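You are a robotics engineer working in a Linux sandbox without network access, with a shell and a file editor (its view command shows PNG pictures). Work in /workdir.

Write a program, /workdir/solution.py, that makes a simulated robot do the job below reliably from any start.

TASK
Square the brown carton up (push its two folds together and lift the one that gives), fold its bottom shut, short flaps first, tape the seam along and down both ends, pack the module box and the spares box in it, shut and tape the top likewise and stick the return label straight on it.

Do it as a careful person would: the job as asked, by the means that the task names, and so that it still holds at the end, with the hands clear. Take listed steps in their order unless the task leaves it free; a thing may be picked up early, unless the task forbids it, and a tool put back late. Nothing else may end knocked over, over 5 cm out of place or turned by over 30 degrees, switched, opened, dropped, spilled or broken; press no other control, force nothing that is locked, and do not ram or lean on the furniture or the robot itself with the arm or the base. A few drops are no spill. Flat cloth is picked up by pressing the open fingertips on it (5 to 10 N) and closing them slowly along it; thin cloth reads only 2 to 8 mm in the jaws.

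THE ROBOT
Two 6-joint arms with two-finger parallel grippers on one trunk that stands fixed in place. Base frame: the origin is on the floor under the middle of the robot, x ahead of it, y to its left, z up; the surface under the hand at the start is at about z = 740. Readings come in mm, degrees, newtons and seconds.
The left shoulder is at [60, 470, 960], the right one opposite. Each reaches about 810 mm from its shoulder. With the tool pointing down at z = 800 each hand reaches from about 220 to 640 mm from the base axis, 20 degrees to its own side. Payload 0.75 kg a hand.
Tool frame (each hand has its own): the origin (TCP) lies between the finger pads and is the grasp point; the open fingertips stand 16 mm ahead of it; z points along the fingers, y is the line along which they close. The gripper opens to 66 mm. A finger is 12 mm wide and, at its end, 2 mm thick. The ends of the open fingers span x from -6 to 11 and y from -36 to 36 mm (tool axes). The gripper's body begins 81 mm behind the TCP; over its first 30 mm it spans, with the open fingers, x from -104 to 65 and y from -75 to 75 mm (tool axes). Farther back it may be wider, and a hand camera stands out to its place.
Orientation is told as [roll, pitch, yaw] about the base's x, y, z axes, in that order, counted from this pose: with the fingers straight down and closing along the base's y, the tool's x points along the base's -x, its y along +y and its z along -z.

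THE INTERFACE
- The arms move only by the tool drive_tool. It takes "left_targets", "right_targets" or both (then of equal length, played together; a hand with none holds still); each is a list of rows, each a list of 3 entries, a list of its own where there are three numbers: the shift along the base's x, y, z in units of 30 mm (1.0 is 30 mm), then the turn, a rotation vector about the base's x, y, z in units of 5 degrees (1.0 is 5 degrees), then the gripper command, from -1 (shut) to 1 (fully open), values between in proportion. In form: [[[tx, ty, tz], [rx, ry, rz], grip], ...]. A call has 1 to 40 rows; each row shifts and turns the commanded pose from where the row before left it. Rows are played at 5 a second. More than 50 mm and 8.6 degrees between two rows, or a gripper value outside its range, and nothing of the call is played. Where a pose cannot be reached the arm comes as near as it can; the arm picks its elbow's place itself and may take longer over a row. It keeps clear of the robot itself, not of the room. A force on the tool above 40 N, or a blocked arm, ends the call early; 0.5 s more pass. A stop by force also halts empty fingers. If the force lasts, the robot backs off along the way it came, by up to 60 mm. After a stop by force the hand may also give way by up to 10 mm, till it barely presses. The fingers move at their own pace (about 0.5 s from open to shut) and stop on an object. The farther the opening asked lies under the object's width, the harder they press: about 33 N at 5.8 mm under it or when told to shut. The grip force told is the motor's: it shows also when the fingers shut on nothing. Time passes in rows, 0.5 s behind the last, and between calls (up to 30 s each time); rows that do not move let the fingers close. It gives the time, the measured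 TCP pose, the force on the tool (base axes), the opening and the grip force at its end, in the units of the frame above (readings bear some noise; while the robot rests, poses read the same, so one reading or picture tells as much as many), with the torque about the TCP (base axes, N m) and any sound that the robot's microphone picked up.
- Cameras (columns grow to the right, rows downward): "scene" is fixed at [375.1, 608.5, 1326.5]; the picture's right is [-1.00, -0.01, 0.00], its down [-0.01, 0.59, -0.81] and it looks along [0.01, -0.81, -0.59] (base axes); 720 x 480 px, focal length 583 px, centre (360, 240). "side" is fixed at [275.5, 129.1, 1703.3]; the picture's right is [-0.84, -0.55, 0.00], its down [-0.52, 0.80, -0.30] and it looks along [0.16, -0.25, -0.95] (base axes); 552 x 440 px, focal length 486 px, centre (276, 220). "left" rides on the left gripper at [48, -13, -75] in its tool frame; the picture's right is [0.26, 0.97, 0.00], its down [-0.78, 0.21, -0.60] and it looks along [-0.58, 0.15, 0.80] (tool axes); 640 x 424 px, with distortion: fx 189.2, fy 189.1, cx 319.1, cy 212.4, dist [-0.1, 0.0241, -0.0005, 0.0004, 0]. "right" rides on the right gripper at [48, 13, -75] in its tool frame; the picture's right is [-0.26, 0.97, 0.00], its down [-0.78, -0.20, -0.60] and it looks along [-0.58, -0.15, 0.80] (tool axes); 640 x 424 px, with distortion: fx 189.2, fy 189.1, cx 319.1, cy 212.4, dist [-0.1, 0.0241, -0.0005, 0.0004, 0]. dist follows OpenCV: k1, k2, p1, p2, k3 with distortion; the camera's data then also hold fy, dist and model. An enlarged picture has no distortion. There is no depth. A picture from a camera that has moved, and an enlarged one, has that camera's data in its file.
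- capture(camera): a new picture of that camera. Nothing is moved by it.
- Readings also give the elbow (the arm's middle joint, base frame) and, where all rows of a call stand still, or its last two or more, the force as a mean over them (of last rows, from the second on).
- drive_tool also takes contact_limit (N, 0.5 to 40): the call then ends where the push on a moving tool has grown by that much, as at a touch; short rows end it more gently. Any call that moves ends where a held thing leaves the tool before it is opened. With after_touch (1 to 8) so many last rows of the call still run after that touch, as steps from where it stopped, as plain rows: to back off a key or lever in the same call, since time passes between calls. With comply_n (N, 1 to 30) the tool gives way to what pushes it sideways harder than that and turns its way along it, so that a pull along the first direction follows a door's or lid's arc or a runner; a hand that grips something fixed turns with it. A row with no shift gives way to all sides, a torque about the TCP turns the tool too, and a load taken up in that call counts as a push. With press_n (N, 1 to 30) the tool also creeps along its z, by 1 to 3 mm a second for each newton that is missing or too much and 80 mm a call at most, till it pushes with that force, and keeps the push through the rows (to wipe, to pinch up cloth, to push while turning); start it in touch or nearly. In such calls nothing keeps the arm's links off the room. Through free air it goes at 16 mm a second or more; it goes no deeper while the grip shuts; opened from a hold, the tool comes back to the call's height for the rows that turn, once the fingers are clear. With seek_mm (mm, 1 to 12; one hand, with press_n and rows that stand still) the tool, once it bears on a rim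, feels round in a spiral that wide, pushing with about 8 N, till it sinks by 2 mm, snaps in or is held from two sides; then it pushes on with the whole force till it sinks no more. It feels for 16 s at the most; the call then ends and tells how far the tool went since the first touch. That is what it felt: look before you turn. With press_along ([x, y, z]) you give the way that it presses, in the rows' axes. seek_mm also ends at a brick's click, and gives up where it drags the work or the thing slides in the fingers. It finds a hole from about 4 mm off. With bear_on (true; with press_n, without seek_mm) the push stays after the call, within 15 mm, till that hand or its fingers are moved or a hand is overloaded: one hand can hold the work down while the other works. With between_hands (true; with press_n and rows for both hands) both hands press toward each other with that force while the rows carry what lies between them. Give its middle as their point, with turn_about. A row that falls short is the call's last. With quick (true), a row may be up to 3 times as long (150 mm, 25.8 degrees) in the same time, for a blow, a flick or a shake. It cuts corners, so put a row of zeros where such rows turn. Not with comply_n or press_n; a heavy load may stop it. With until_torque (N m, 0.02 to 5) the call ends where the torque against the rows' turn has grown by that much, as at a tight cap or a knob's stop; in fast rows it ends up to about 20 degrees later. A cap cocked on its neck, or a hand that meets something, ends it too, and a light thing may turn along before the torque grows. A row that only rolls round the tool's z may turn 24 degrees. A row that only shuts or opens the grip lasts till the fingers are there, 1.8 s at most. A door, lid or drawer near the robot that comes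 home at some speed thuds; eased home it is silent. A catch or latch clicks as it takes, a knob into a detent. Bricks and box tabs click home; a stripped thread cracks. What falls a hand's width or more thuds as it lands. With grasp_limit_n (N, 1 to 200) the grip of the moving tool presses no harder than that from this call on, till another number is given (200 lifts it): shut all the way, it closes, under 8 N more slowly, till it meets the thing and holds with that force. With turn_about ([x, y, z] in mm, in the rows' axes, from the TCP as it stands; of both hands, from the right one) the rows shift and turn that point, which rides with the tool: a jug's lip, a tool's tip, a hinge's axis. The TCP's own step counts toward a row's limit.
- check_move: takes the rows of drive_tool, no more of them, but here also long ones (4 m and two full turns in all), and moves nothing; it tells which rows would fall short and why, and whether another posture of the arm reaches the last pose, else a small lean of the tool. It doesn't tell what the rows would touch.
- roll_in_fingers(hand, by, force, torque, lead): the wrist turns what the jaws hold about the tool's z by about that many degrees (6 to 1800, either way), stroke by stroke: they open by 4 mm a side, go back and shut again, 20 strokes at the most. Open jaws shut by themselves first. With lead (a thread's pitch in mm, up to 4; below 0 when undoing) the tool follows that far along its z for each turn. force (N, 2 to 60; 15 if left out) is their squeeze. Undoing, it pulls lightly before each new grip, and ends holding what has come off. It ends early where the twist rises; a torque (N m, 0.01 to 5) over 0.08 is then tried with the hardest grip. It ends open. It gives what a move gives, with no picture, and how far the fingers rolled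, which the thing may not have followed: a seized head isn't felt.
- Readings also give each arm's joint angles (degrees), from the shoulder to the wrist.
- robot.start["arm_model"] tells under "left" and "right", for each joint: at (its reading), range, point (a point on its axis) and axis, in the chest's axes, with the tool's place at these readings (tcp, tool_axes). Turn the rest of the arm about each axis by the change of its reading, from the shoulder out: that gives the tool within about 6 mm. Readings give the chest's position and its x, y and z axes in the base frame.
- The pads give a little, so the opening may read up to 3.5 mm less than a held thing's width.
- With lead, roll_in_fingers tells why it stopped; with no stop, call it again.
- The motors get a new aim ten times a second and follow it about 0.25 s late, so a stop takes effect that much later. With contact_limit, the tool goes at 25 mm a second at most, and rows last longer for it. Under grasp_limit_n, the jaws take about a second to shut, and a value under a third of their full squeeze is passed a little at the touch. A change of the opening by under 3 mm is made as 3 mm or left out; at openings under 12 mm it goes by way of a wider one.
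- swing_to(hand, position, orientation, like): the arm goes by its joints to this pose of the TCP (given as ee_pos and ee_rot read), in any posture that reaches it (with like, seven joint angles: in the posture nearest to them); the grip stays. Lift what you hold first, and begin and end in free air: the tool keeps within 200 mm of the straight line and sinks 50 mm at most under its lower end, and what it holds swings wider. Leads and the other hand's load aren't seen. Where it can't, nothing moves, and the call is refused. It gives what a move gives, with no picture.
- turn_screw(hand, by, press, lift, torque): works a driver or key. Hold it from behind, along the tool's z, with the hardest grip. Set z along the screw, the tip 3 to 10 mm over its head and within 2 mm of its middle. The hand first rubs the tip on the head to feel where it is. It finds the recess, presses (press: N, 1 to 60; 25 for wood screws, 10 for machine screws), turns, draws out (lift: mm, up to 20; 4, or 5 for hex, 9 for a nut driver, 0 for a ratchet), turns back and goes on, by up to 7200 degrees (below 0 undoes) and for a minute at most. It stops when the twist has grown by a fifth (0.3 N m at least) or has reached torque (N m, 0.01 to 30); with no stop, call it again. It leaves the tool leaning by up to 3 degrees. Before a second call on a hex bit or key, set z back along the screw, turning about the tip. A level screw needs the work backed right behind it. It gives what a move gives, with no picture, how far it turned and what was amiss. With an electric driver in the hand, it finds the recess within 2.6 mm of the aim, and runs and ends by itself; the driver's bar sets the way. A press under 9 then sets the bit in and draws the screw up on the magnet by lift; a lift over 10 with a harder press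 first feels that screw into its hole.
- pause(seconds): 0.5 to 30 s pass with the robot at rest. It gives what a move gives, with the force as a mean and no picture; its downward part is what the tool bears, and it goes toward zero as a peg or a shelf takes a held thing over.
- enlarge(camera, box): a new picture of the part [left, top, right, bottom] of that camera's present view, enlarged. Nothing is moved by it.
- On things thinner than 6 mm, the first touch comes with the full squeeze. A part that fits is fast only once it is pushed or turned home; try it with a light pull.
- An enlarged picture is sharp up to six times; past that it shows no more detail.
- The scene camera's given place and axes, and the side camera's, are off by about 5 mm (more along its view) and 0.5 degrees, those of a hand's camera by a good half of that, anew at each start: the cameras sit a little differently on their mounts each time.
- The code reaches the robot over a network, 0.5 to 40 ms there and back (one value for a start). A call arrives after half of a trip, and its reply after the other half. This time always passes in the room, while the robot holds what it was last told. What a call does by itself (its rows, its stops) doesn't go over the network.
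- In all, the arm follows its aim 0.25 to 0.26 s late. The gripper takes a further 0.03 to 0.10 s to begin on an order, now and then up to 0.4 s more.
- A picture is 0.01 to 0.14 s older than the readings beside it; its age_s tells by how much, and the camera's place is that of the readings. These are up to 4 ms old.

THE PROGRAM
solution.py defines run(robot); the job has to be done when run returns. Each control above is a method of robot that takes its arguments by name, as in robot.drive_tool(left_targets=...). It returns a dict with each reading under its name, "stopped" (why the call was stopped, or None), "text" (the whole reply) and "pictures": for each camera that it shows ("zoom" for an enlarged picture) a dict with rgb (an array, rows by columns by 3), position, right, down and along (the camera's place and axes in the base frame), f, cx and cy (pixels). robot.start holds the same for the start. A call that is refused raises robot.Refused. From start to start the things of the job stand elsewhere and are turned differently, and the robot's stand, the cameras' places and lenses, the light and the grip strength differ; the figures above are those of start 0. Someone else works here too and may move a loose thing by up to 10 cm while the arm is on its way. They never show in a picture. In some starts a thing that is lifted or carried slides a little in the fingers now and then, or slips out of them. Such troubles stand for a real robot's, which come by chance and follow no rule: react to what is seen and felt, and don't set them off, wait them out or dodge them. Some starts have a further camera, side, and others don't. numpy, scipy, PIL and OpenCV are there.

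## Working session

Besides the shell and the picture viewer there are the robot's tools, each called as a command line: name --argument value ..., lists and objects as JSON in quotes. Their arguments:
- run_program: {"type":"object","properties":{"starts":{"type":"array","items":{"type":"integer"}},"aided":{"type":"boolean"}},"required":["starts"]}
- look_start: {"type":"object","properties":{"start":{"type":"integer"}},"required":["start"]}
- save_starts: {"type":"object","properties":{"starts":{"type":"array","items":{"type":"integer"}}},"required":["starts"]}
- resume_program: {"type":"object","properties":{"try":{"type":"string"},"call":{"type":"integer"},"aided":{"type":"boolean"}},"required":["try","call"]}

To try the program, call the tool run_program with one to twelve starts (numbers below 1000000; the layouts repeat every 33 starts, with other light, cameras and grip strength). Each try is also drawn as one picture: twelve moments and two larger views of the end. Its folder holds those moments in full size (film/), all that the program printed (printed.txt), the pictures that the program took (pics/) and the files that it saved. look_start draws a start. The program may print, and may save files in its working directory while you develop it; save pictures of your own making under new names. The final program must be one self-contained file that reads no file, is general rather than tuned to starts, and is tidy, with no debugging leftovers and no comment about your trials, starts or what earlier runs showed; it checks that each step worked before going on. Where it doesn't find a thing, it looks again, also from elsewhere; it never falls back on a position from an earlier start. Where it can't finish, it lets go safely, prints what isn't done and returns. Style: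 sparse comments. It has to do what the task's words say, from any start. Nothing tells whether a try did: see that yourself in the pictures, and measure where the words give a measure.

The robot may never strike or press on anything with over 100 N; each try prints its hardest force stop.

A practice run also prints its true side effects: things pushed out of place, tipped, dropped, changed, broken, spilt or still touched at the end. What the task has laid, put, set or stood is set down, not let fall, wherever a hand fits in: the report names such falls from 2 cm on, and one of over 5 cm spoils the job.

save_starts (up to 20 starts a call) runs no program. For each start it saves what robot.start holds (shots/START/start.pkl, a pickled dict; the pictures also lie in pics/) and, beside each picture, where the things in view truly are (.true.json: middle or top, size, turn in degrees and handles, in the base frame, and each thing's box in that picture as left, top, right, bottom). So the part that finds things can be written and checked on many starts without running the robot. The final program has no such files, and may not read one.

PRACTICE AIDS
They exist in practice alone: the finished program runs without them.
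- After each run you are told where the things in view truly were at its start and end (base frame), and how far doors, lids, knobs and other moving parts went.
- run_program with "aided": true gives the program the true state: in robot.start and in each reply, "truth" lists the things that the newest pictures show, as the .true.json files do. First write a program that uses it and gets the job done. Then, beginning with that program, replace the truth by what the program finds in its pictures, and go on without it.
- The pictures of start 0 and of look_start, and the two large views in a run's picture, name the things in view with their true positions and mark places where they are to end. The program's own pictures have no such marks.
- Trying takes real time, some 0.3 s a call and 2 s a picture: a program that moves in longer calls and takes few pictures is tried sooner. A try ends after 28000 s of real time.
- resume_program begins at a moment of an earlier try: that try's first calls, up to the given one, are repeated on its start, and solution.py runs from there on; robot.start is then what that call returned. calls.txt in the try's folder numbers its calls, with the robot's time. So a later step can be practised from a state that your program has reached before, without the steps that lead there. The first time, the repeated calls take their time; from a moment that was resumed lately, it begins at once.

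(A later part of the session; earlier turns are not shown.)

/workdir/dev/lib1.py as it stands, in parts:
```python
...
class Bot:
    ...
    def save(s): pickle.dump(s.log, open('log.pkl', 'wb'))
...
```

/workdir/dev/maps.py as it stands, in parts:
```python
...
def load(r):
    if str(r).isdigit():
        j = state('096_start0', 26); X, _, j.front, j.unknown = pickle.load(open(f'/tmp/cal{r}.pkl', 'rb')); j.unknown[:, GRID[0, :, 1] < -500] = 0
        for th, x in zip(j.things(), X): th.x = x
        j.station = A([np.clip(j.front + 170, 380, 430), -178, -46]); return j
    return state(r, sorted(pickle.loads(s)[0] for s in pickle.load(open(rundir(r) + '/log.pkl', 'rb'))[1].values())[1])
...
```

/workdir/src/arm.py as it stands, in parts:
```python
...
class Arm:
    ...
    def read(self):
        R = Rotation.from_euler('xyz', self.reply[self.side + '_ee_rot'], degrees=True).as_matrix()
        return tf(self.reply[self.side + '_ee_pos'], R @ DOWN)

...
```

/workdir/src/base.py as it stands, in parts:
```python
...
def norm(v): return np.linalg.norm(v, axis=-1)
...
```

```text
truly, at the end (base frame, mm): brown carton middle [419.0, -116.0, 790.0], turned -47.0 degrees; module box middle [364.0, -169.0, 762.0], turned 132.0 degrees; brown carton inside top [367.0, -166.0, 748.0], turned -47.0 degrees; spares box middle [364.0, -166.0, 793.0], turned 132.0 degrees; return label middle [338.0, -186.0, 840.0], turned -136.0 degrees; brown carton left top flap middle [320.0, -117.0, 834.0], turned to 89.9 degrees (shut 90.0, open 0.0); brown carton back top flap middle [338.0, -188.0, 838.0], turned to 90.2 degrees (shut 90.0, open 0.0); brown carton front top flap middle [393.0, -141.0, 838.0], turned to 90.2 degrees (shut 90.0, open 0.0); brown carton left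 wall middle [296.0, -91.0, 790.0], turned to 91.4 degrees (shut 90.0, open 0.0); brown carton back wall middle [312.0, -213.0, 790.0], turned to 88.6 degrees (shut 90.0, open 0.0); brown carton right top flap middle [412.0, -212.0, 834.0], turned to 89.9 degrees (shut 90.0, open 0.0); brown carton left bottom flap middle [320.0, -117.0, 745.0], turned to 89.7 degrees (shut 90.0, open 0.0); brown carton right wall middle [436.0, -239.0, 790.0], turned to 91.4 degrees (shut 90.0, open 0.0); brown carton back bottom flap middle [338.0, -188.0, 742.0], turned to 90.0 degrees (shut 90.0, open 0.0); brown carton front bottom flap middle [393.0, -141.0, 742.0], turned to 90.0 degrees (shut 90.0, open 0.0); blue tape gun middle [494.0, -401.0, 769.0], turned 1.0 degrees
truly, parts that move: brown carton back bottom flap turns from 90 (shut) to 0 (open) degrees: 0 at the start, -0.3 to 90.4 on the way, 90 at the end; brown carton front bottom flap turns from 90 (shut) to 0 (open) degrees: 0 at the start, -0.1 to 90.4 on the way, 90 at the end; brown carton left bottom flap turns from 90 (shut) to 0 (open) degrees: 0 at the start, -0.3 to 105.4 on the way, 89.7 at the end; brown carton back wall turns from 90 (shut) to 0 (open) degrees: 178 at the start, 45 to 178 on the way, 88.6 at the end; brown carton back top flap turns from 90 (shut) to 0 (open) degrees: 0 at the start, -59.5 to 90.4 on the way, 90.2 at the end; brown carton front top flap turns from 90 (shut) to 0 (open) degrees: 0 at the start, -56.4 to 90.4 on the way, 90.2 at the end; brown carton left wall turns from 90 (shut) to 0 (open) degrees: 2 at the start, 2 to 135 on the way, 91.4 at the end; brown carton left top flap turns from 90 (shut) to 0 (open) degrees: 0 at the start, -1.5 to 104.3 on the way, 89.9 at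 the end

start 252: the program ran to its end; ended at 1233 s after 666 calls; force stops 0; side effects: none; picture: runs/160_start252/film.png
truly, at the start (base frame, mm): brown carton middle [523.0, -113.0, 742.0], turned -110.0 degrees; module box middle [356.0, 95.0, 755.0], turned -20.0 degrees; brown carton inside top [484.0, -98.0, 813.0], turned -110.0 degrees; spares box middle [437.0, 275.0, 756.0], turned 75.0 degrees; return label middle [541.0, 191.0, 815.0], turned -102.0 degrees; brown carton back bottom flap middle [396.0, -215.0, 751.0], turned to 0.0 degrees (shut 90.0, open 0.0); brown carton right bottom flap middle [389.0, -244.0, 744.0], turned to -0.0 degrees (shut 90.0, open 0.0); brown carton back wall middle [475.0, -244.0, 751.0], turned to 178.0 degrees (shut 90.0, open 0.0); brown carton front bottom flap middle [445.0, -84.0, 742.0], turned to 0.0 degrees (shut 90.0, open 0.0); brown carton left bottom flap middle [459.0, -57.0, 748.0], turned to 0.0 degrees (shut 90.0, open 0.0); brown carton right wall middle [464.0, -272.0, 744.0], turned to 2.0 degrees (shut 90.0, open 0.0); label feeder middle [574.0, 184.0, 777.0], turned -102.0 degrees; guide pin middle [440.0, 410.0, 753.0], turned -87.0 degrees; brown carton left wall middle [534.0, -85.0, 748.0], turned to 2.0 degrees (shut 90.0, open 0.0); power socket middle [375.0, 410.0, 749.0], turned 3.0 degrees; guide pin middle [500.0, 410.0, 753.0], turned -95.0 degrees
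truly, at the end (base frame, mm): brown carton middle [464.0, -120.0, 790.0], turned -45.0 degrees; module box middle [409.0, -170.0, 762.0], turned -46.0 degrees; brown carton inside top [413.0, -170.0, 748.0], turned -45.0 degrees; spares box middle [406.0, -168.0, 793.0], turned 134.0 degrees; return label middle [388.0, -190.0, 840.0], turned -136.0 degrees; brown carton left top flap middle [364.0, -122.0, 834.0], turned to 89.9 degrees (shut 90.0, open 0.0); brown carton back top flap middle [384.0, -192.0, 838.0], turned to 90.2 degrees (shut 90.0, open 0.0); brown carton front top flap middle [438.0, -145.0, 838.0], turned to 90.2 degrees (shut 90.0, open 0.0); brown carton left wall middle [339.0, -96.0, 790.0], turned to 91.7 degrees (shut 90.0, open 0.0); brown carton back wall middle [358.0, -218.0, 790.0], turned to 88.3 degrees (shut 90.0, open 0.0); brown carton right top flap middle [458.0, -215.0, 834.0], turned to 89.9 degrees (shut 90.0, open 0.0); brown carton left bottom flap middle [364.0, -122.0, 745.0], turned to 89.7 degrees (shut 90.0, open 0.0); brown carton right wall middle [482.0, -241.0, 790.0], turned to 91.7 degrees (shut 90.0, open 0.0); brown carton back bottom flap middle [384.0, -192.0, 742.0], turned to 90.0 degrees (shut 90.0, open 0.0); brown carton front bottom flap middle [438.0, -145.0, 742.0], turned to 90.0 degrees (shut 90.0, open 0.0); blue tape gun middle [454.0, -419.0, 769.0], turned -9.0 degrees
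truly, parts that move: brown carton back bottom flap turns from 90 (shut) to 0 (open) degrees: 0 at the start, -1.3 to 90.4 on the way, 90 at the end; brown carton right bottom flap turns from 90 (shut) to 0 (open) degrees: -0 at the start, -0 to 107 on the way, 89.7 at the end; brown carton back wall turns from 90 (shut) to 0 (open) degrees: 178 at the start, 45 to 178 on the way, 88.3 at the end; brown carton front bottom flap turns from 90 (shut) to 0 (open) degrees: 0 at the start, -1.5 to 90.4 on the way, 90 at the end; brown carton left bottom flap turns from 90 (shut) to 0 (open) degrees: 0 at the start, 0 to 109.2 on the way, 89.7 at the end; brown carton right wall turns from 90 (shut) to 0 (open) degrees: 2 at the start, 2 to 135 on the way, 91.7 at the end; brown carton left wall turns from 90 (shut) to 0 (open) degrees: 2 at the start, 2 to 135 on the way, 91.7 at the end; brown carton back top flap turns from 90 (shut) to 0 (open) degrees: 0 at the start, -58 to 90.4 on the way, 90.2 at the end

start 253: the program ran to its end; ended at 1195 s after 650 calls; force stops 0; side effects: none; picture: runs/160_start253/film.png
truly, at the start (base frame, mm): brown carton middle [388.0, -74.0, 742.0], turned -103.0 degrees; module box middle [344.0, 84.0, 755.0], turned 176.0 degrees; brown carton inside top [347.0, -64.0, 813.0], turned -103.0 degrees; spares box middle [330.0, 173.0, 756.0], turned -158.0 degrees; return label middle [488.0, 211.0, 815.0], turned -102.0 degrees; brown carton back wall middle [355.0, -210.0, 751.0], turned to 178.0 degrees (shut 90.0, open 0.0); brown carton back top flap middle [437.0, -229.0, 751.0], turned to 0.0 degrees (shut 90.0, open 0.0); brown carton left wall middle [395.0, -44.0, 748.0], turned to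 2.0 degrees (shut 90.0, open 0.0); brown carton front top flap middle [469.0, -93.0, 742.0], turned to 0.0 degrees (shut 90.0, open 0.0); brown carton left top flap middle [472.0, -63.0, 748.0], turned to 0.0 degrees (shut 90.0, open 0.0); brown carton back bottom flap middle [273.0, -190.0, 751.0], turned to 0.0 degrees (shut 90.0, open 0.0); brown carton front bottom flap middle [306.0, -54.0, 742.0], turned to 0.0 degrees (shut 90.0, open 0.0); brown carton left bottom flap middle [317.0, -26.0, 748.0], turned to 0.0 degrees (shut 90.0, open 0.0); label feeder middle [520.0, 204.0, 777.0], turned -102.0 degrees; blue tape gun middle [448.0, -432.0, 769.0], turned 1.0 degrees; leaflet middle [731.0, -45.0, 873.0], turned -98.0 degrees
truly, at the end (base frame, mm): brown carton middle [431.0, -116.0, 790.0], turned -46.0 degrees; module box middle [377.0, -164.0, 762.0], turned -49.0 degrees; brown carton inside top [379.0, -165.0, 748.0], turned -46.0 degrees; spares box middle [376.0, -165.0, 793.0], turned -48.0 degrees; return label middle [347.0, -182.0, 840.0], turned -138.0 degrees; brown carton left top flap middle [332.0, -117.0, 834.0], turned to 89.9 degrees (shut 90.0, open 0.0); brown carton back top flap middle [350.0, -187.0, 838.0], turned to 90.2 degrees (shut 90.0, open 0.0); brown carton front top flap middle [406.0, -141.0, 838.0], turned to 90.2 degrees (shut 90.0, open 0.0); brown carton left wall middle [308.0, -90.0, 790.0], turned to 91.6 degrees (shut 90.0, open 0.0); brown carton back wall middle [325.0, -212.0, 790.0], turned to 88.4 degrees (shut 90.0, open 0.0); brown carton right top flap middle [424.0, -211.0, 834.0], turned to 89.9 degrees (shut 90.0, open 0.0); brown carton left bottom flap middle [332.0, -117.0, 745.0], turned to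 89.7 degrees (shut 90.0, open 0.0); brown carton right wall middle [448.0, -238.0, 790.0], turned to 91.6 degrees (shut 90.0, open 0.0); brown carton back bottom flap middle [350.0, -187.0, 742.0], turned to 90.0 degrees (shut 90.0, open 0.0); brown carton front bottom flap middle [406.0, -141.0, 742.0], turned to 90.0 degrees (shut 90.0, open 0.0); blue tape gun middle [458.0, -437.0, 769.0], turned -4.0 degrees
truly, parts that move: brown carton back wall turns from 90 (shut) to 0 (open) degrees: 178 at the start, 45 to 178 on the way, 88.4 at the end; brown carton back top flap turns from 90 (shut) to 0 (open) degrees: 0 at the start, -59.1 to 90.4 on the way, 90.2 at the end; brown carton left wall turns from 90 (shut) to 0 (open) degrees: 2 at the start, 2 to 135 on the way, 91.6 at the end; brown carton front top flap turns from 90 (shut) to 0 (open) degrees: 0 at the start, -56.8 to 90.4 on the way, 90.2 at the end; brown carton left top flap turns from 90 (shut) to 0 (open) degrees: 0 at the start, -0.9 to 101.7 on the way, 89.9 at the end; brown carton back bottom flap turns from 90 (shut) to 0 (open) degrees: 0 at the start, 0 to 90.4 on the way, 90 at the end; brown carton front bottom flap turns from 90 (shut) to 0 (open) degrees: 0 at the start, -0.1 to 90.4 on the way, 90 at the end; brown carton left bottom flap turns from 90 (shut) to 0 (open) degrees: 0 at the start, 0 to 109.5 on the way, 89.7 at the end

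start 254: the program ran to its end; ended at 1204 s after 659 calls; force stops 0; side effects: none; picture: runs/160_start254/film.png
truly, at the start (base frame, mm): brown carton middle [368.0, -159.0, 742.0], turned -66.0 degrees; module box middle [355.0, 99.0, 755.0], turned 65.0 degrees; brown carton inside top [330.0, -176.0, 813.0], turned -66.0 degrees; spares box middle [473.0, 168.0, 756.0], turned 117.0 degrees; return label middle [550.0, 26.0, 815.0], turned -123.0 degrees; brown carton back bottom flap middle [350.0, -321.0, 751.0], turned to 0.0 degrees (shut 90.0, open 0.0); brown carton front bottom flap middle [292.0, -194.0, 742.0], turned to 0.0 degrees (shut 90.0, open 0.0); brown carton back wall middle [426.0, -286.0, 751.0], turned to 178.0 degrees (shut 90.0, open 0.0); brown carton left bottom flap middle [283.0, -165.0, 748.0], turned to 0.0 degrees (shut 90.0, open 0.0); brown carton left wall middle [356.0, -131.0, 748.0], turned to 2.0 degrees (shut 90.0, open 0.0); brown carton right bottom flap middle [366.0, -347.0, 744.0], turned to -0.0 degrees (shut 90.0, open 0.0); brown carton right wall middle [439.0, -314.0, 744.0], turned to 2.0 degrees (shut 90.0, open 0.0); brown carton back top flap middle [502.0, -251.0, 751.0], turned to 0.0 degrees (shut 90.0, open 0.0); brown carton left top flap middle [428.0, -98.0, 748.0], turned to 0.0 degrees (shut 90.0, open 0.0); brown carton front top flap middle [444.0, -124.0, 742.0], turned to 0.0 degrees (shut 90.0, open 0.0); power socket middle [375.0, 310.0, 749.0], turned 3.0 degrees
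truly, at the end (base frame, mm): brown carton middle [466.0, -114.0, 790.0], turned -45.0 degrees; module box middle [414.0, -164.0, 762.0], turned 134.0 degrees; brown carton inside top [416.0, -165.0, 748.0], turned -45.0 degrees; spares box middle [415.0, -164.0, 793.0], turned 134.0 degrees; return label middle [393.0, -186.0, 840.0], turned -135.0 degrees; brown carton left top flap middle [369.0, -118.0, 834.0], turned to 89.9 degrees (shut 90.0, open 0.0); brown carton back top flap middle [390.0, -190.0, 838.0], turned to 90.2 degrees (shut 90.0, open 0.0); brown carton front top flap middle [441.0, -139.0, 838.0], turned to 90.2 degrees (shut 90.0, open 0.0); brown carton left wall middle [344.0, -93.0, 790.0], turned to 89.9 degrees (shut 90.0, open 0.0); brown carton back wall middle [365.0, -216.0, 790.0], turned to 90.1 degrees (shut 90.0, open 0.0); brown carton right top flap middle [462.0, -212.0, 834.0], turned to 89.9 degrees (shut 90.0, open 0.0); brown carton left bottom flap middle [369.0, -118.0, 745.0], turned to 89.7 degrees (shut 90.0, open 0.0); brown carton right wall middle [487.0, -237.0, 790.0], turned to 89.9 degrees (shut 90.0, open 0.0); brown carton back bottom flap middle [390.0, -190.0, 742.0], turned to 90.0 degrees (shut 90.0, open 0.0); brown carton front bottom flap middle [441.0, -139.0, 742.0], turned to 90.0 degrees (shut 90.0, open 0.0); brown carton right bottom flap middle [462.0, -212.0, 745.0], turned to 89.7 degrees (shut 90.0, open 0.0)
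truly, parts that move: brown carton back bottom flap turns from 90 (shut) to 0 (open) degrees: 0 at the start, 0 to 90.4 on the way, 90 at the end; brown carton front bottom flap turns from 90 (shut) to 0 (open) degrees: 0 at the start, 0 to 90.4 on the way, 90 at the end; brown carton back wall turns from 90 (shut) to 0 (open) degrees: 178 at the start, 45 to 178 on the way, 90.1 at the end; brown carton left bottom flap turns from 90 (shut) to 0 (open) degrees: 0 at the start, 0 to 109.3 on the way, 89.7 at the end; brown carton left wall turns from 90 (shut) to 0 (open) degrees: 2 at the start, 2 to 135 on the way, 89.9 at the end; brown carton right bottom flap turns from 90 (shut) to 0 (open) degrees: -0 at the start, -0 to 106.4 on the way, 89.7 at the end; brown carton right wall turns from 90 (shut) to 0 (open) degrees: 2 at the start, 2 to 135 on the way, 89.9 at the end; brown carton back top flap turns from 90 (shut) to 0 (open) degrees: 0 at the start, -59.1 to 90.3 on the way, 90.2 at the end

start 255: the program ran to its end; ended at 1283 s after 692 calls; force stops 0; side effects: none; picture: runs/160_start255/film.png
truly, at the start (base frame, mm): brown carton middle [337.0, -168.0, 742.0], turned -77.0 degrees; module box middle [318.0, 34.0, 755.0], turned -7.0 degrees; brown carton inside top [296.0, -178.0, 813.0], turned -77.0 degrees; spares box middle [308.0, 138.0, 756.0], turned -103.0 degrees; return label middle [446.0, 153.0, 815.0], turned -93.0 degrees; label feeder middle [479.0, 152.0, 777.0], turned -93.0 degrees; brown carton left top flap middle [408.0, -121.0, 748.0], turned to 0.0 degrees (shut 90.0, open 0.0); brown carton left wall middle [330.0, -139.0, 748.0], turned to 2.0 degrees (shut 90.0, open 0.0); brown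 carton front top flap middle [419.0, -149.0, 742.0], turned to 0.0 degrees (shut 90.0, open 0.0); brown carton left bottom flap middle [252.0, -158.0, 748.0], turned to 0.0 degrees (shut 90.0, open 0.0); brown carton front bottom flap middle [255.0, -188.0, 742.0], turned to 0.0 degrees (shut 90.0, open 0.0); brown carton back wall middle [370.0, -304.0, 751.0], turned to 178.0 degrees (shut 90.0, open 0.0); brown carton back bottom flap middle [288.0, -324.0, 751.0], turned to 0.0 degrees (shut 90.0, open 0.0); brown carton back top flap middle [451.0, -285.0, 751.0], turned to 0.0 degrees (shut 90.0, open 0.0); power socket middle [325.0, 360.0, 749.0], turned 3.0 degrees; guide pin middle [390.0, 360.0, 753.0], turned -87.0 degrees
truly, at the end (base frame, mm): brown carton middle [433.0, -113.0, 790.0], turned -46.0 degrees; module box middle [380.0, -162.0, 762.0], turned 133.0 degrees; brown carton inside top [382.0, -163.0, 748.0], turned -46.0 degrees; spares box middle [377.0, -163.0, 793.0], turned -47.0 degrees; return label middle [355.0, -178.0, 840.0], turned -136.0 degrees; brown carton left top flap middle [334.0, -115.0, 834.0], turned to 89.9 degrees (shut 90.0, open 0.0); brown carton back top flap middle [353.0, -186.0, 838.0], turned to 90.2 degrees (shut 90.0, open 0.0); brown carton front top flap middle [408.0, -138.0, 838.0], turned to 90.2 degrees (shut 90.0, open 0.0); brown carton left wall middle [310.0, -89.0, 790.0], turned to 91.2 degrees (shut 90.0, open 0.0); brown carton back wall middle [328.0, -211.0, 790.0], turned to 88.8 degrees (shut 90.0, open 0.0); brown carton right top flap middle [427.0, -209.0, 834.0], turned to 89.9 degrees (shut 90.0, open 0.0); brown carton left bottom flap middle [334.0, -115.0, 745.0], turned to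 89.7 degrees (shut 90.0, open 0.0); brown carton right wall middle [451.0, -235.0, 790.0], turned to 91.2 degrees (shut 90.0, open 0.0); brown carton back bottom flap middle [353.0, -186.0, 742.0], turned to 90.0 degrees (shut 90.0, open 0.0); brown carton front bottom flap middle [408.0, -138.0, 742.0], turned to 90.0 degrees (shut 90.0, open 0.0); label feeder middle [479.0, 152.0, 777.0], turned -93.0 degrees
truly, parts that move: brown carton left top flap turns from 90 (shut) to 0 (open) degrees: 0 at the start, -1.4 to 106.6 on the way, 89.9 at the end; brown carton left wall turns from 90 (shut) to 0 (open) degrees: 2 at the start, 2 to 135 on the way, 91.2 at the end; brown carton front top flap turns from 90 (shut) to 0 (open) degrees: 0 at the start, -57.7 to 90.4 on the way, 90.2 at the end; brown carton left bottom flap turns from 90 (shut) to 0 (open) degrees: 0 at the start, -0.1 to 109.2 on the way, 89.7 at the end; brown carton front bottom flap turns from 90 (shut) to 0 (open) degrees: 0 at the start, 0 to 90.4 on the way, 90 at the end; brown carton back wall turns from 90 (shut) to 0 (open) degrees: 178 at the start, 45 to 178 on the way, 88.8 at the end; brown carton back bottom flap turns from 90 (shut) to 0 (open) degrees: 0 at the start, 0 to 90.4 on the way, 90 at the end; brown carton back top flap turns from 90 (shut) to 0 (open) degrees: 0 at the start, -58.8 to 90.4 on the way, 90.2 at the end
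Trouble with packing the spares box: the spares box has moved
```

```bash
cd /workdir; cat /tmp/end2.py; python3 /tmp/end2.py 160; ls runs/160_start281 runs/160_start281/film
```

```text
import glob, sys
a = sys.argv[1:]; sys.argv = ['x']
exec(open('/workdir/dev/st.py').read())
ims = []
for d in sorted(glob.glob(f'/workdir/runs/{a[0]}_start*')):
    fs = sorted(glob.glob(d + '/film/*'))
    im = np.ascontiguousarray(cv2.resize(rgb(fs[-1])[:400, 100:640], (378, 280))); cv2.putText(im, d.split('/')[-1], (5, 20), 0, 0.7, (255, 0, 0), 2); ims.append(im)
sheet(ims, 4)
runs/160_start281:
calls.txt
film
film.png
pics
printed.txt
solution.py

runs/160_start281/film:
00_0s.png
01_174s.png
02_423s.png
03_612s.png
04_773s.png
05_853s.png
06_897s.png
07_1013s.png
08_1157s.png
09_1201s.png
10_1286s.png
11_1286s.png
```

View /tmp/o.png

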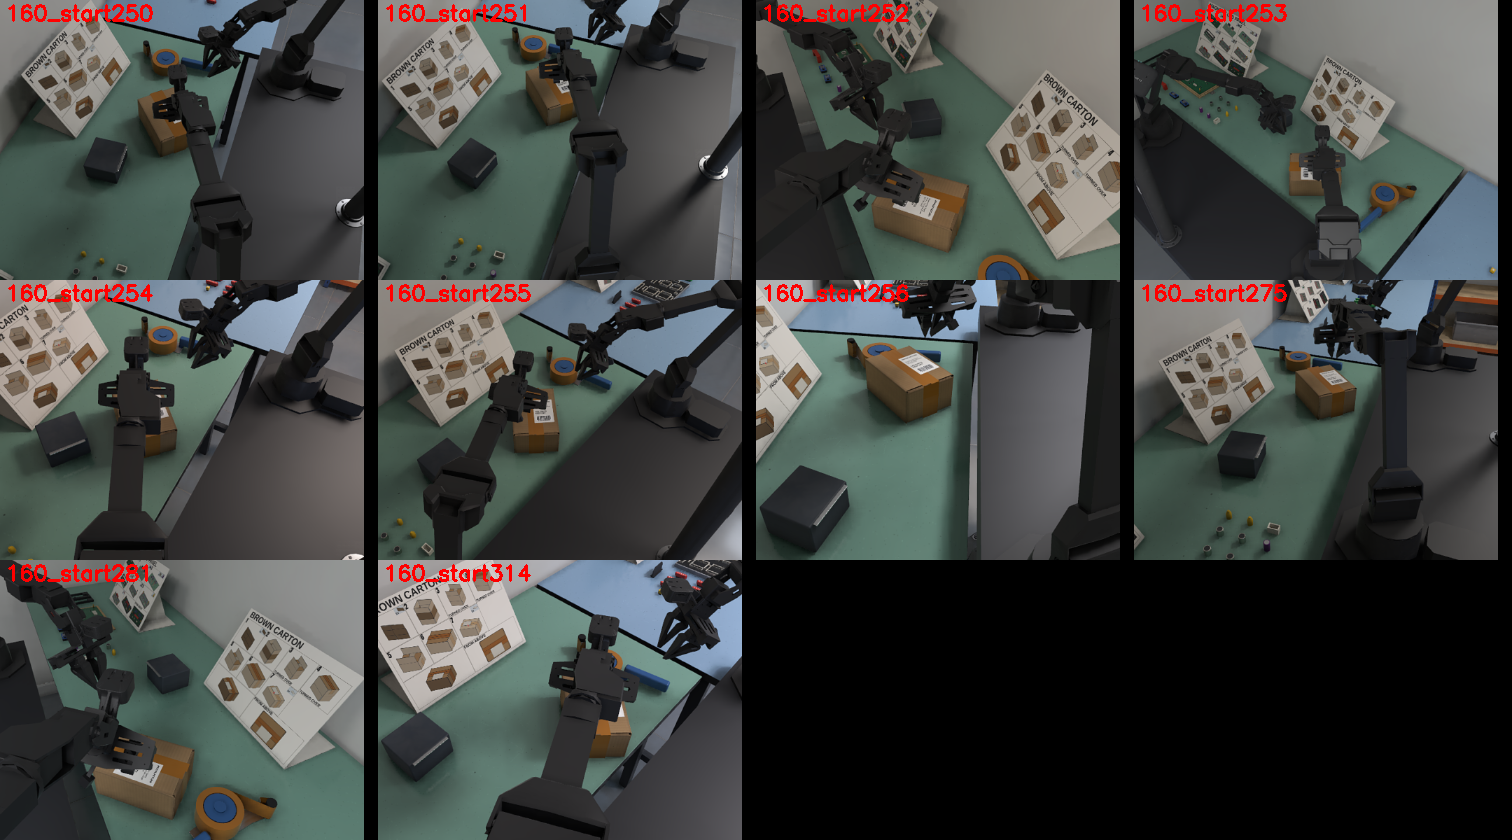

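```bash
cd /workdir; ls runs/160_start281/pics | tail -12; tail -8 runs/160_start281/calls.txt | cut -c1-160; cat runs/160_start256/printed.txt; grep -n "def ends_taped" -A28 src/job.py
```

```text
713_left.json
713_left.png
714_right.json
714_right.png
715_scene.json
715_scene.png
716_left.json
716_left.png
717_right.json
717_right.png
718_scene.json
718_scene.png
679 1277.4 s drive_tool
680 1285.5 s drive_tool
681 1285.5 s capture
682 1285.5 s capture
683 1285.5 s capture
684 1286.4 s capture
685 1286.4 s capture
686 1286.4 s capture
Trouble with sticking it on: swing_to was refused: it found no way there; nothing moved
410:    def ends_taped(self):
411-        """Look at each end wall; None stands for one that is not to be seen."""
412-        U = self.carton.rim()
413-        sights = ([eye(at(U, [104, 0, -20]), far, yaw_of(U) + aside, 45)] for aside in (145, 135, 125) for far in (300, 260))
414-        self.enter(right=easiest('right', sights, 12, self.room()))
415-        views = self.looks()
416-        return [tape_shows(views, U, end) for end in (1, -1)]
417-
418-    def shut(self):
419-        if max(self.carton.x[[4, 6]]) < 75:
420-            self.slide()
421-            if self.carton.x[3] < 80:
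422-                self.bend(132, 0)
423-                self.slide()
424-            if max(self.carton.x[[4, 6]]) < 41:
425-                self.fold_short_flaps()
426-            self.take_long_flap()
427-        self.fold_long_flaps()
428-
429-    def seal(self):
430-        if not self.rolled:
431-            self.shut()
432-            self.take_gun()
433-            self.rolled = self.tape()
434-            self.go(left=up(self.left.goal, 15), fl=SLACK, step=5)
435-            self.go(left=back(up(self.left.goal, 15), 70))
436-            self.put_back()
437-        whole, self.rolled = self.rolled, False
438-        self.review()
```

View /workdir/runs/160_start281/film.png

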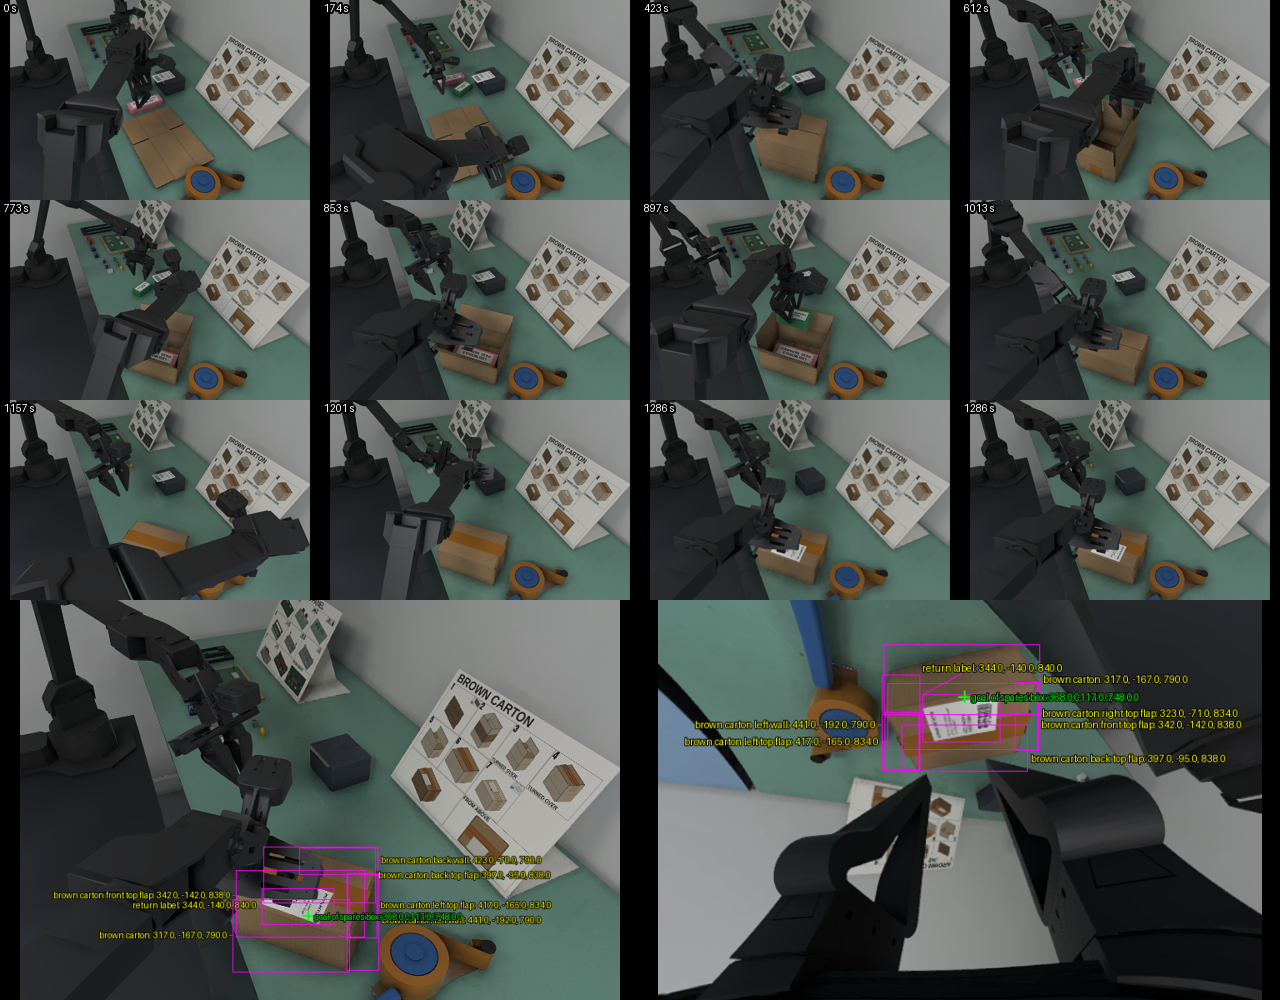

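```bash
cd /workdir; cat dev/st.py | head -40; cat runs/160_start281/pics/716_left.json | head -c 900; grep -n "def tape_shows" -A22 src/*.py; grep -n "^class View" -A50 src/view.py
```

```text
import glob, time, sys, json
from PIL import Image
for f in 'base view shape see arm ways plan know job hook'.split(): exec(open(f'/workdir/src/{f}.py').read())
np.set_printoptions(suppress=True, linewidth=220, precision=1)
def rundir(run): return glob.glob(f'/workdir/runs/{run}*')[0]
def state(run, n):
    S = pickle.load(open(rundir(run) + '/log.pkl', 'rb'))[1]
    d = thaw([s for s in S.values() if pickle.loads(s)[0] == n][0])[2]
    job = object.__new__(Job); job.__dict__.update(d); return job
def sees(run): return thaw(open(rundir(run) + '/log.pkl', 'rb').read())[0]
def pics(run):
    shots = pickle.load(open(rundir(run) + '/log.pkl', 'rb'))[2]
    files = sorted(glob.glob(rundir(run) + '/pics/*.png'), key=lambda f: int(f.split('/')[-1].split('_')[0]))[-len(shots):]
    assert all(f.endswith(c + '.png') for f, (_, c) in zip(files, shots))
    return {n: f for f, (n, _) in zip(files, shots)}
def rgb(f): return A(Image.open(f).convert('RGB'))
def lit(run, views):
    P = pics(run)
    for v in views: v.rgb = rgb(P[v.n])
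    return views
def sheet(ims, cols, out='/tmp/o.png'):
    h, w = max(i.shape[0] for i in ims), max(i.shape[1] for i in ims); W = np.zeros((h * -(-len(ims) // cols), w * cols, 3), np.uint8)
    for k, i in enumerate(ims): W[k // cols * h:k // cols * h + i.shape[0], k % cols * w:k % cols * w + i.shape[1]] = i
    Image.fromarray(W).save(out)
{"position": [264.5, 64.6, 1043.3], "right": [0.7963, 0.5992, -0.0835], "down": [0.3008, -0.2724, 0.9139], "along": [0.5248, -0.7529, -0.3972], "f": 189.2, "cx": 319.1, "cy": 212.4, "fy": 189.1, "dist": [-0.1, 0.0241, -0.0005, 0.0004, 0], "model": "radial", "age_s": 0.137}src/see.py:212:def tape_shows(views, U, end):
src/see.py-213-    """Whether the middle of that end wall differs in colour from its sides, down to 30 mm below the rim; None if unseen."""
src/see.py-214-    P = at(U, np.dstack(np.broadcast_arrays(104 * end, np.r_[-56:-40:4, -8:8:2, 44:60:4], np.arange(-34, -11, 2)[:, None])))
src/see.py-215-    contrasts = []
src/see.py-216-    for v in views:
src/see.py-217-        seen = sample(v.rgb * v.camera.gain, np.clip(v.project(P), -9, 9999))
src/see.py-218-        if unit(v.pose()[:3, 3] - P[0, 8]) @ U[:3, 0] * end > 0.3 and (chroma(seen).sum(-1) > 0.1).mean() > 0.95:
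src/see.py-219-            left, a, b, right = np.log(seen.reshape(3, 4, 4, 4, 3).mean((1, 3)) + 4).swapaxes(0, 1)
src/see.py-220-            contrasts.append(norm(a + b - left - right).min() / 2)
src/see.py-221-    return bool(max(contrasts) > 0.12) if contrasts else None
45:class View:
46-    """A picture, and where it was taken from."""
47-
48-    def __init__(self, picture, camera, q=None, read=np.eye(4)):
49-        self.camera, self.q, self.rgb, self.sorted = camera, q, picture['rgb'], None
50-        self.f, self.c = A([picture['f'], picture.get('fy', picture['f'])]), A([picture['cx'], picture['cy']])
51-        self.dist = A(picture.get('dist', np.zeros(5)), float)
52-        R = Rotation.from_matrix(np.column_stack([picture[k] for k in ('right', 'down', 'along')])).as_matrix()
53-        self.mount = inv(read) @ tf(picture['position'], R)
54-
55-    def hand(self, error=None):
56-        error = self.camera.error if error is None else error
57-        return np.eye(4) if self.q is None else foot(self.camera.name, error) @ fk(self.camera.name, self.q + error[:6])
58-
59-    def pose(self, error=None):
60-        error = self.camera.error if error is None else error
61-        return self.hand(error) @ nudge(self.mount, error[12:])
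62-
63-    def project(self, X, T=None):
64-        T = self.pose() if T is None else T
65-        d = (np.asarray(X, float) - T[:3, 3]) @ T[:3, :3]
66-        x = d[..., :2] / np.maximum(d[..., 2:], 1e-3)
67-        k1, k2, p1, p2, k3 = self.dist
68-        r2, a, b = np.minimum((x**2).sum(-1, keepdims=True), 9.0), x[..., :1], x[..., 1:]
69-        skew = np.concatenate([2 * p1 * a * b + p2 * (r2 + 2 * a * a), p1 * (r2 + 2 * b * b) + 2 * p2 * a * b], -1)
70-        return (x * (1 + r2 * (k1 + r2 * (k2 + r2 * k3))) + skew * (r2 < 9)) * self.f + self.c
71-
72-    def image(self):
73-        """For each pixel, its share in each of COLOURS, and then its red, green and blue."""
74-        if self.sorted is None:
75-            rgb = cv2.GaussianBlur(self.rgb * self.camera.gain, (0, 0), 0.6)
76-            top, hue = rgb.max(-1, keepdims=True), chroma(rgb)
77-            fade = np.clip(top / (top + 12) / 0.89, 0.3, 1)
78-            d = np.dstack([((hue - fade * A(c, np.float32))**2).sum(-1) for c in HUES.values()])
79-            p = np.exp((d.min(-1, keepdims=True) - d) / 0.01)
80-            black = np.clip((46 - top) / 12, 0, 1)
81-            p = (1 - black) * p / p.sum(-1, keepdims=True) + black * np.eye(len(HUES))[-1]
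82-            dark, white = np.clip((85 - top) / 20, 0, 1), np.clip((top - 120) / 25, 0, 1)
83-            pale, grey = p[..., -2:-1], p[..., -1:]
84-            self.sorted = np.dstack([p[..., :-2], pale * (1 - dark), grey * (1 - dark - white), (pale + grey) * dark,
85-                                     grey * white, rgb]).astype(np.float32)
86-        return self.sorted
87-
88-    def shows(self, X):
89-        """The colours seen at a grid of points."""
90-        return sample(self.image()[..., :-3], np.clip(self.project(X), -9, 9999))
```

```bash
cd /workdir; cat > /tmp/ends.py <<'P'
# python3 /tmp/ends.py prefix "start x y yaw" ... : crops of both end walls from the late pictures
import sys, glob, json, numpy as np, cv2
from PIL import Image
pre = sys.argv[1]; tiles = []
for spec in sys.argv[2:]:
    s, x, y, yaw = spec.split(); x, y, yaw = float(x), float(y), np.radians(float(yaw))
    d = f'/workdir/runs/{pre}_start{s}'
    fs = sorted(glob.glob(d + '/pics/*.png'), key=lambda f: int(f.split('/')[-1].split('_')[0]))[-62:]
    ex = np.array([np.cos(yaw), np.sin(yaw), 0]); ex *= np.sign(ex[0]); ey = np.cross([0, 0, 1], ex)
    for end in (1, -1):
        u, z = np.meshgrid(np.linspace(-95, 95, 190) * end, np.linspace(865, 720, 145))
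        P = np.array([x, y, 0]) + 104 * end * ex + u[..., None] * ey + z[..., None] * np.array([0, 0, 1])
        best = []
        for f in fs:
            try: c = json.load(open(f[:-4] + '.json'))
            except FileNotFoundError:
                g = sorted(glob.glob(d + '/pics/*' + f.split('_')[-1][:-4] + '.json'))
                if not g: continue
                c = json.load(open(g[0]))
            o = np.array(c['position']); v = o - P[72, 95]; face = v @ ex * end / np.linalg.norm(v)
            if face < 0.25: continue
            q = (P - o) @ np.array([c['right'], c['down'], c['along']]).T
            if q[..., 2].min() < 10: continue
            n = q[..., :2] / q[..., 2:]; k = c.get('dist', [0] * 5); r2 = (n ** 2).sum(-1, keepdims=True)
            px = (n * (1 + k[0] * r2 + k[1] * r2 ** 2) * c['f'] + [c['cx'], c['cy']]).astype(np.float32)
            im = cv2.remap(np.array(Image.open(f).convert('RGB')), px[..., 0], px[..., 1], cv2.INTER_CUBIC)
            w = im[35:115, 35:155].astype(float); brown = ((w[..., 0] > w[..., 1] * 1.08) & (w[..., 1] > w[..., 2] * 1.05)).mean()
            best.append((brown ** 6 * face * c['f'] / np.linalg.norm(v), f, im))
        im = max(best, key=lambda b: b[0])[2] if best else np.zeros((145, 190, 3), np.uint8)
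        im = np.clip(im * (150 / max(np.percentile(im[35:115, 35:155, 0], 80), 30)), 0, 255).astype(np.uint8)
        im = np.ascontiguousarray(cv2.resize(im, None, fx=1.6, fy=1.6)); cv2.putText(im, f'{s} {end:+d}', (4, 18), 0, 0.6, (255, 255, 0), 2); tiles.append(im)
while len(tiles) % 4: tiles.append(tiles[0] * 0)
Image.fromarray(np.vstack([np.hstack(tiles[i:i + 4]) for i in range(0, len(tiles), 4)])).save('/tmp/o.png')
P
python3 /tmp/ends.py 160 "281 368 -117 134" "314 368 -113 135" "256 371 -129 -47" "275 381 -168 -47" "250 417 -165 -46" "251 367 -166 -47" "252 413 -170 -45" "253 379 -165 -46" "254 416 -165 -45" "255 382 -163 -46"
```

```text
(no output)
```

View /tmp/o.png

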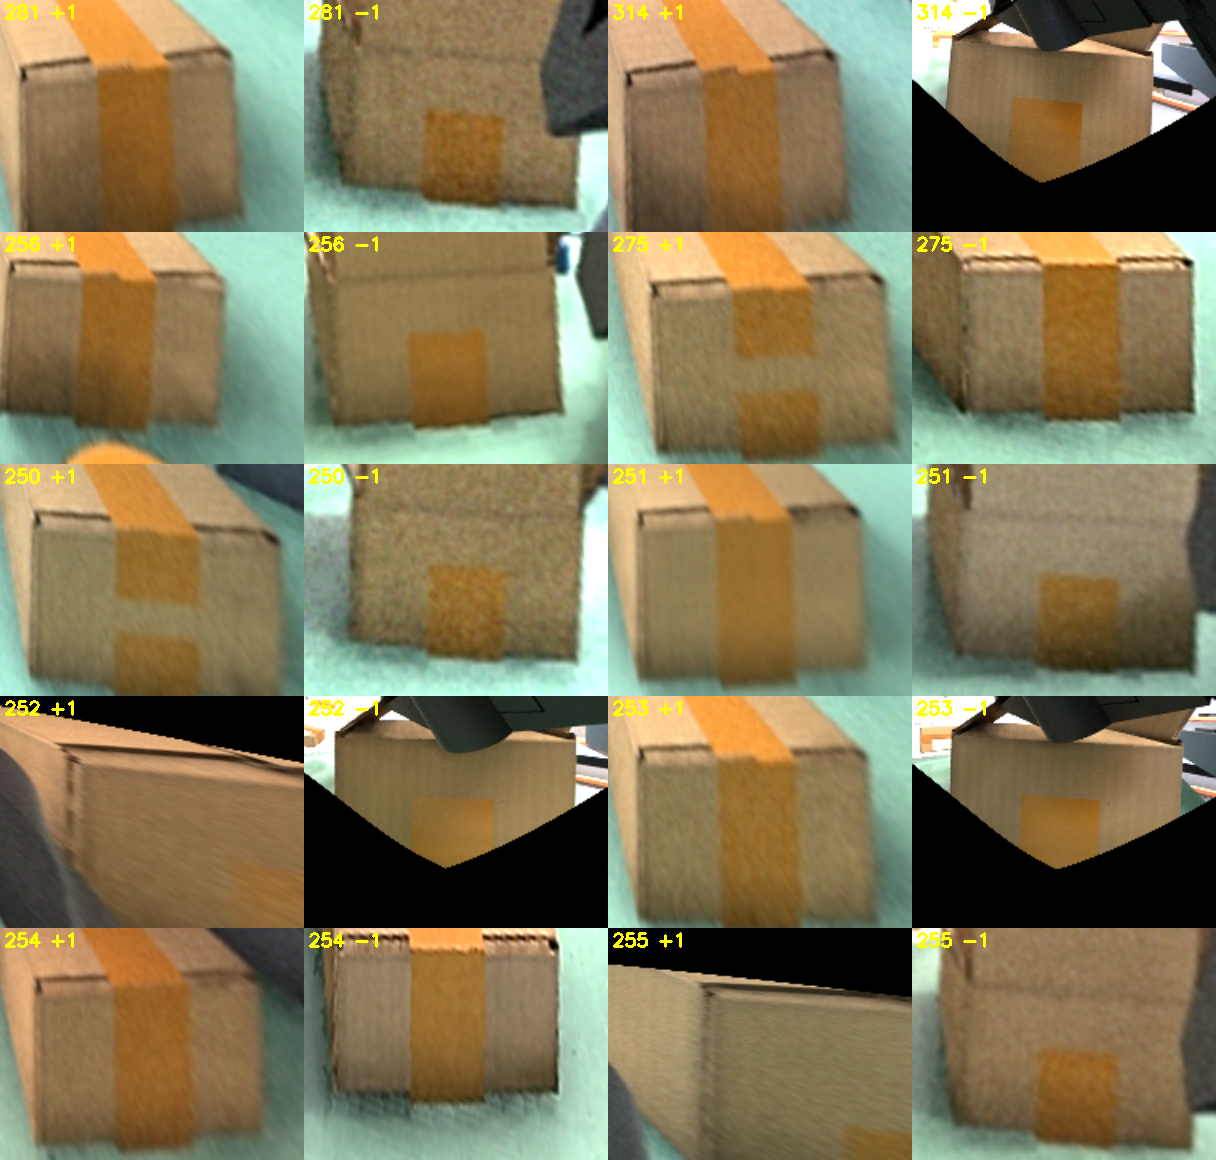

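```bash
cd /workdir; python3 - <<'P'
import re
s=open('/tmp/ends.py').read()
s=s.replace("[-62:]","[-int(__import__('os').environ.get('N',40)):]")
open('/tmp/ends.py','w').write(s)
P
grep -c capture runs/160_start250/calls.txt; tail -75 runs/160_start250/calls.txt | awk '{printf "%s:%s ", $1,$4}'; N=36 python3 /tmp/ends.py 160 "281 368 -117 134" "314 368 -113 135" "256 371 -129 -47" "275 381 -168 -47" "250 417 -165 -46" "251 367 -166 -47" "252 413 -170 -45" "253 379 -165 -46" "254 416 -165 -45" "255 382 -163 -46"
```

```text
213
568:capture 569:drive_tool 570:drive_tool 571:capture 572:capture 573:capture 574:drive_tool 575:drive_tool 576:drive_tool 577:capture 578:capture 579:capture 580:drive_tool 581:drive_tool 582:drive_tool 583:drive_tool 584:drive_tool 585:capture 586:capture 587:capture 588:drive_tool 589:drive_tool 590:drive_tool 591:drive_tool 592:drive_tool 593:capture 594:capture 595:capture 596:drive_tool 597:drive_tool 598:capture 599:capture 600:capture 601:drive_tool 602:drive_tool 603:capture 604:capture 605:drive_tool 606:drive_tool 607:drive_tool 608:drive_tool 609:drive_tool 610:drive_tool 611:drive_tool 612:drive_tool 613:drive_tool 614:drive_tool 615:drive_tool 616:drive_tool 617:drive_tool 618:drive_tool 619:drive_tool 620:drive_tool 621:drive_tool 622:drive_tool 623:drive_tool 624:drive_tool 625:drive_tool 626:drive_tool 627:drive_tool 628:drive_tool 629:drive_tool 630:drive_tool 631:drive_tool 632:drive_tool 633:drive_tool 634:drive_tool 635:drive_tool 636:drive_tool 637:capture 638:capture 639:capture 640:capture 641:capture 642:capture 
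```

View /tmp/o.png

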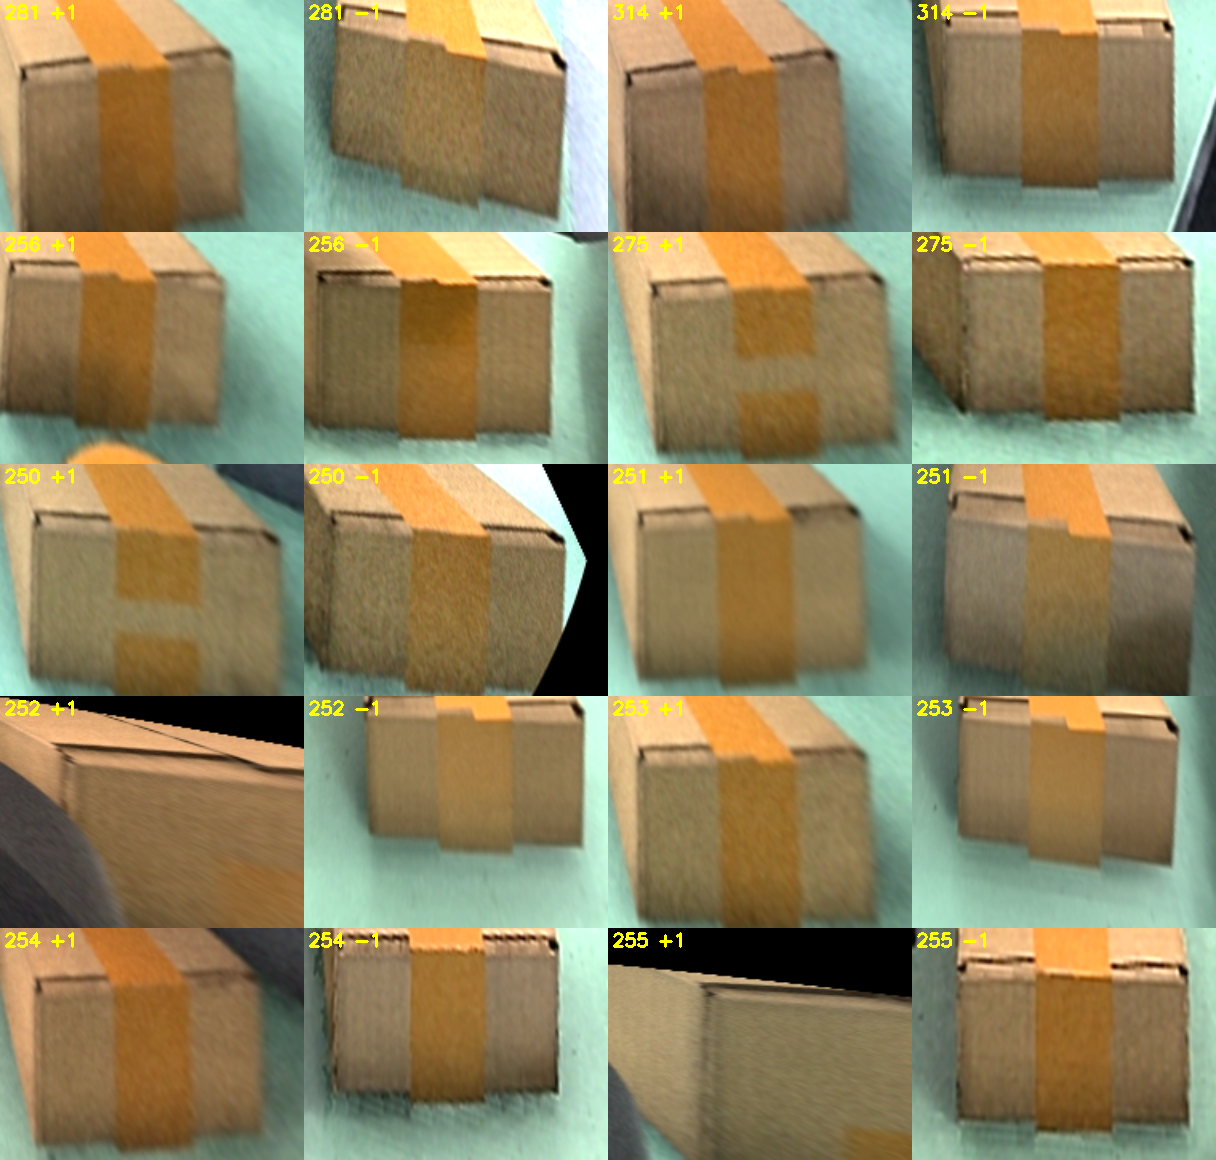

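```bash
cd /workdir; N=22 python3 /tmp/ends.py 160 "252 413 -170 -45" "255 382 -163 -46"
```

```text
(no output)
```

View /tmp/o.png

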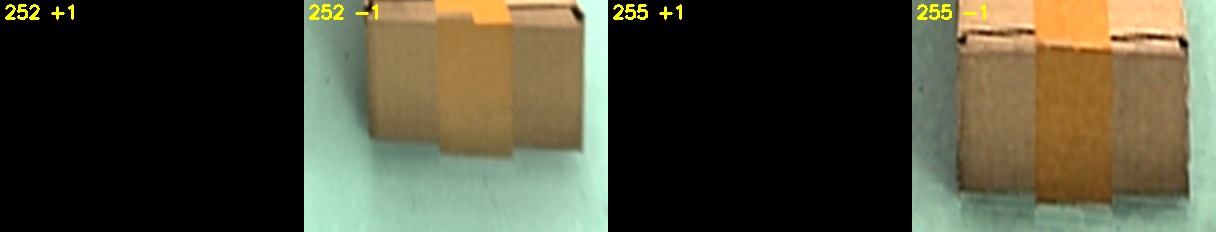

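```bash
cd /workdir; python3 - <<'P'
import glob, numpy as np, cv2
from PIL import Image
rows=[]
for s in (252,255):
    fs = sorted(glob.glob(f'runs/160_start{s}/pics/*_right.png'), key=lambda f: int(f.split('/')[-1].split('_')[0]))[-8:-2]
    t=[]
    for f in fs:
        im=np.ascontiguousarray(np.array(Image.open(f).convert('RGB'))[:300,80:560]); cv2.putText(im,f'{s} '+f.split('/')[-1],(4,18),0,0.6,(255,0,0),2); t.append(im)
    rows += [np.hstack(t[:3]), np.hstack(t[3:])]
Image.fromarray(np.vstack(rows)).save('/tmp/o.png')
P
```

```text
(no output)
```

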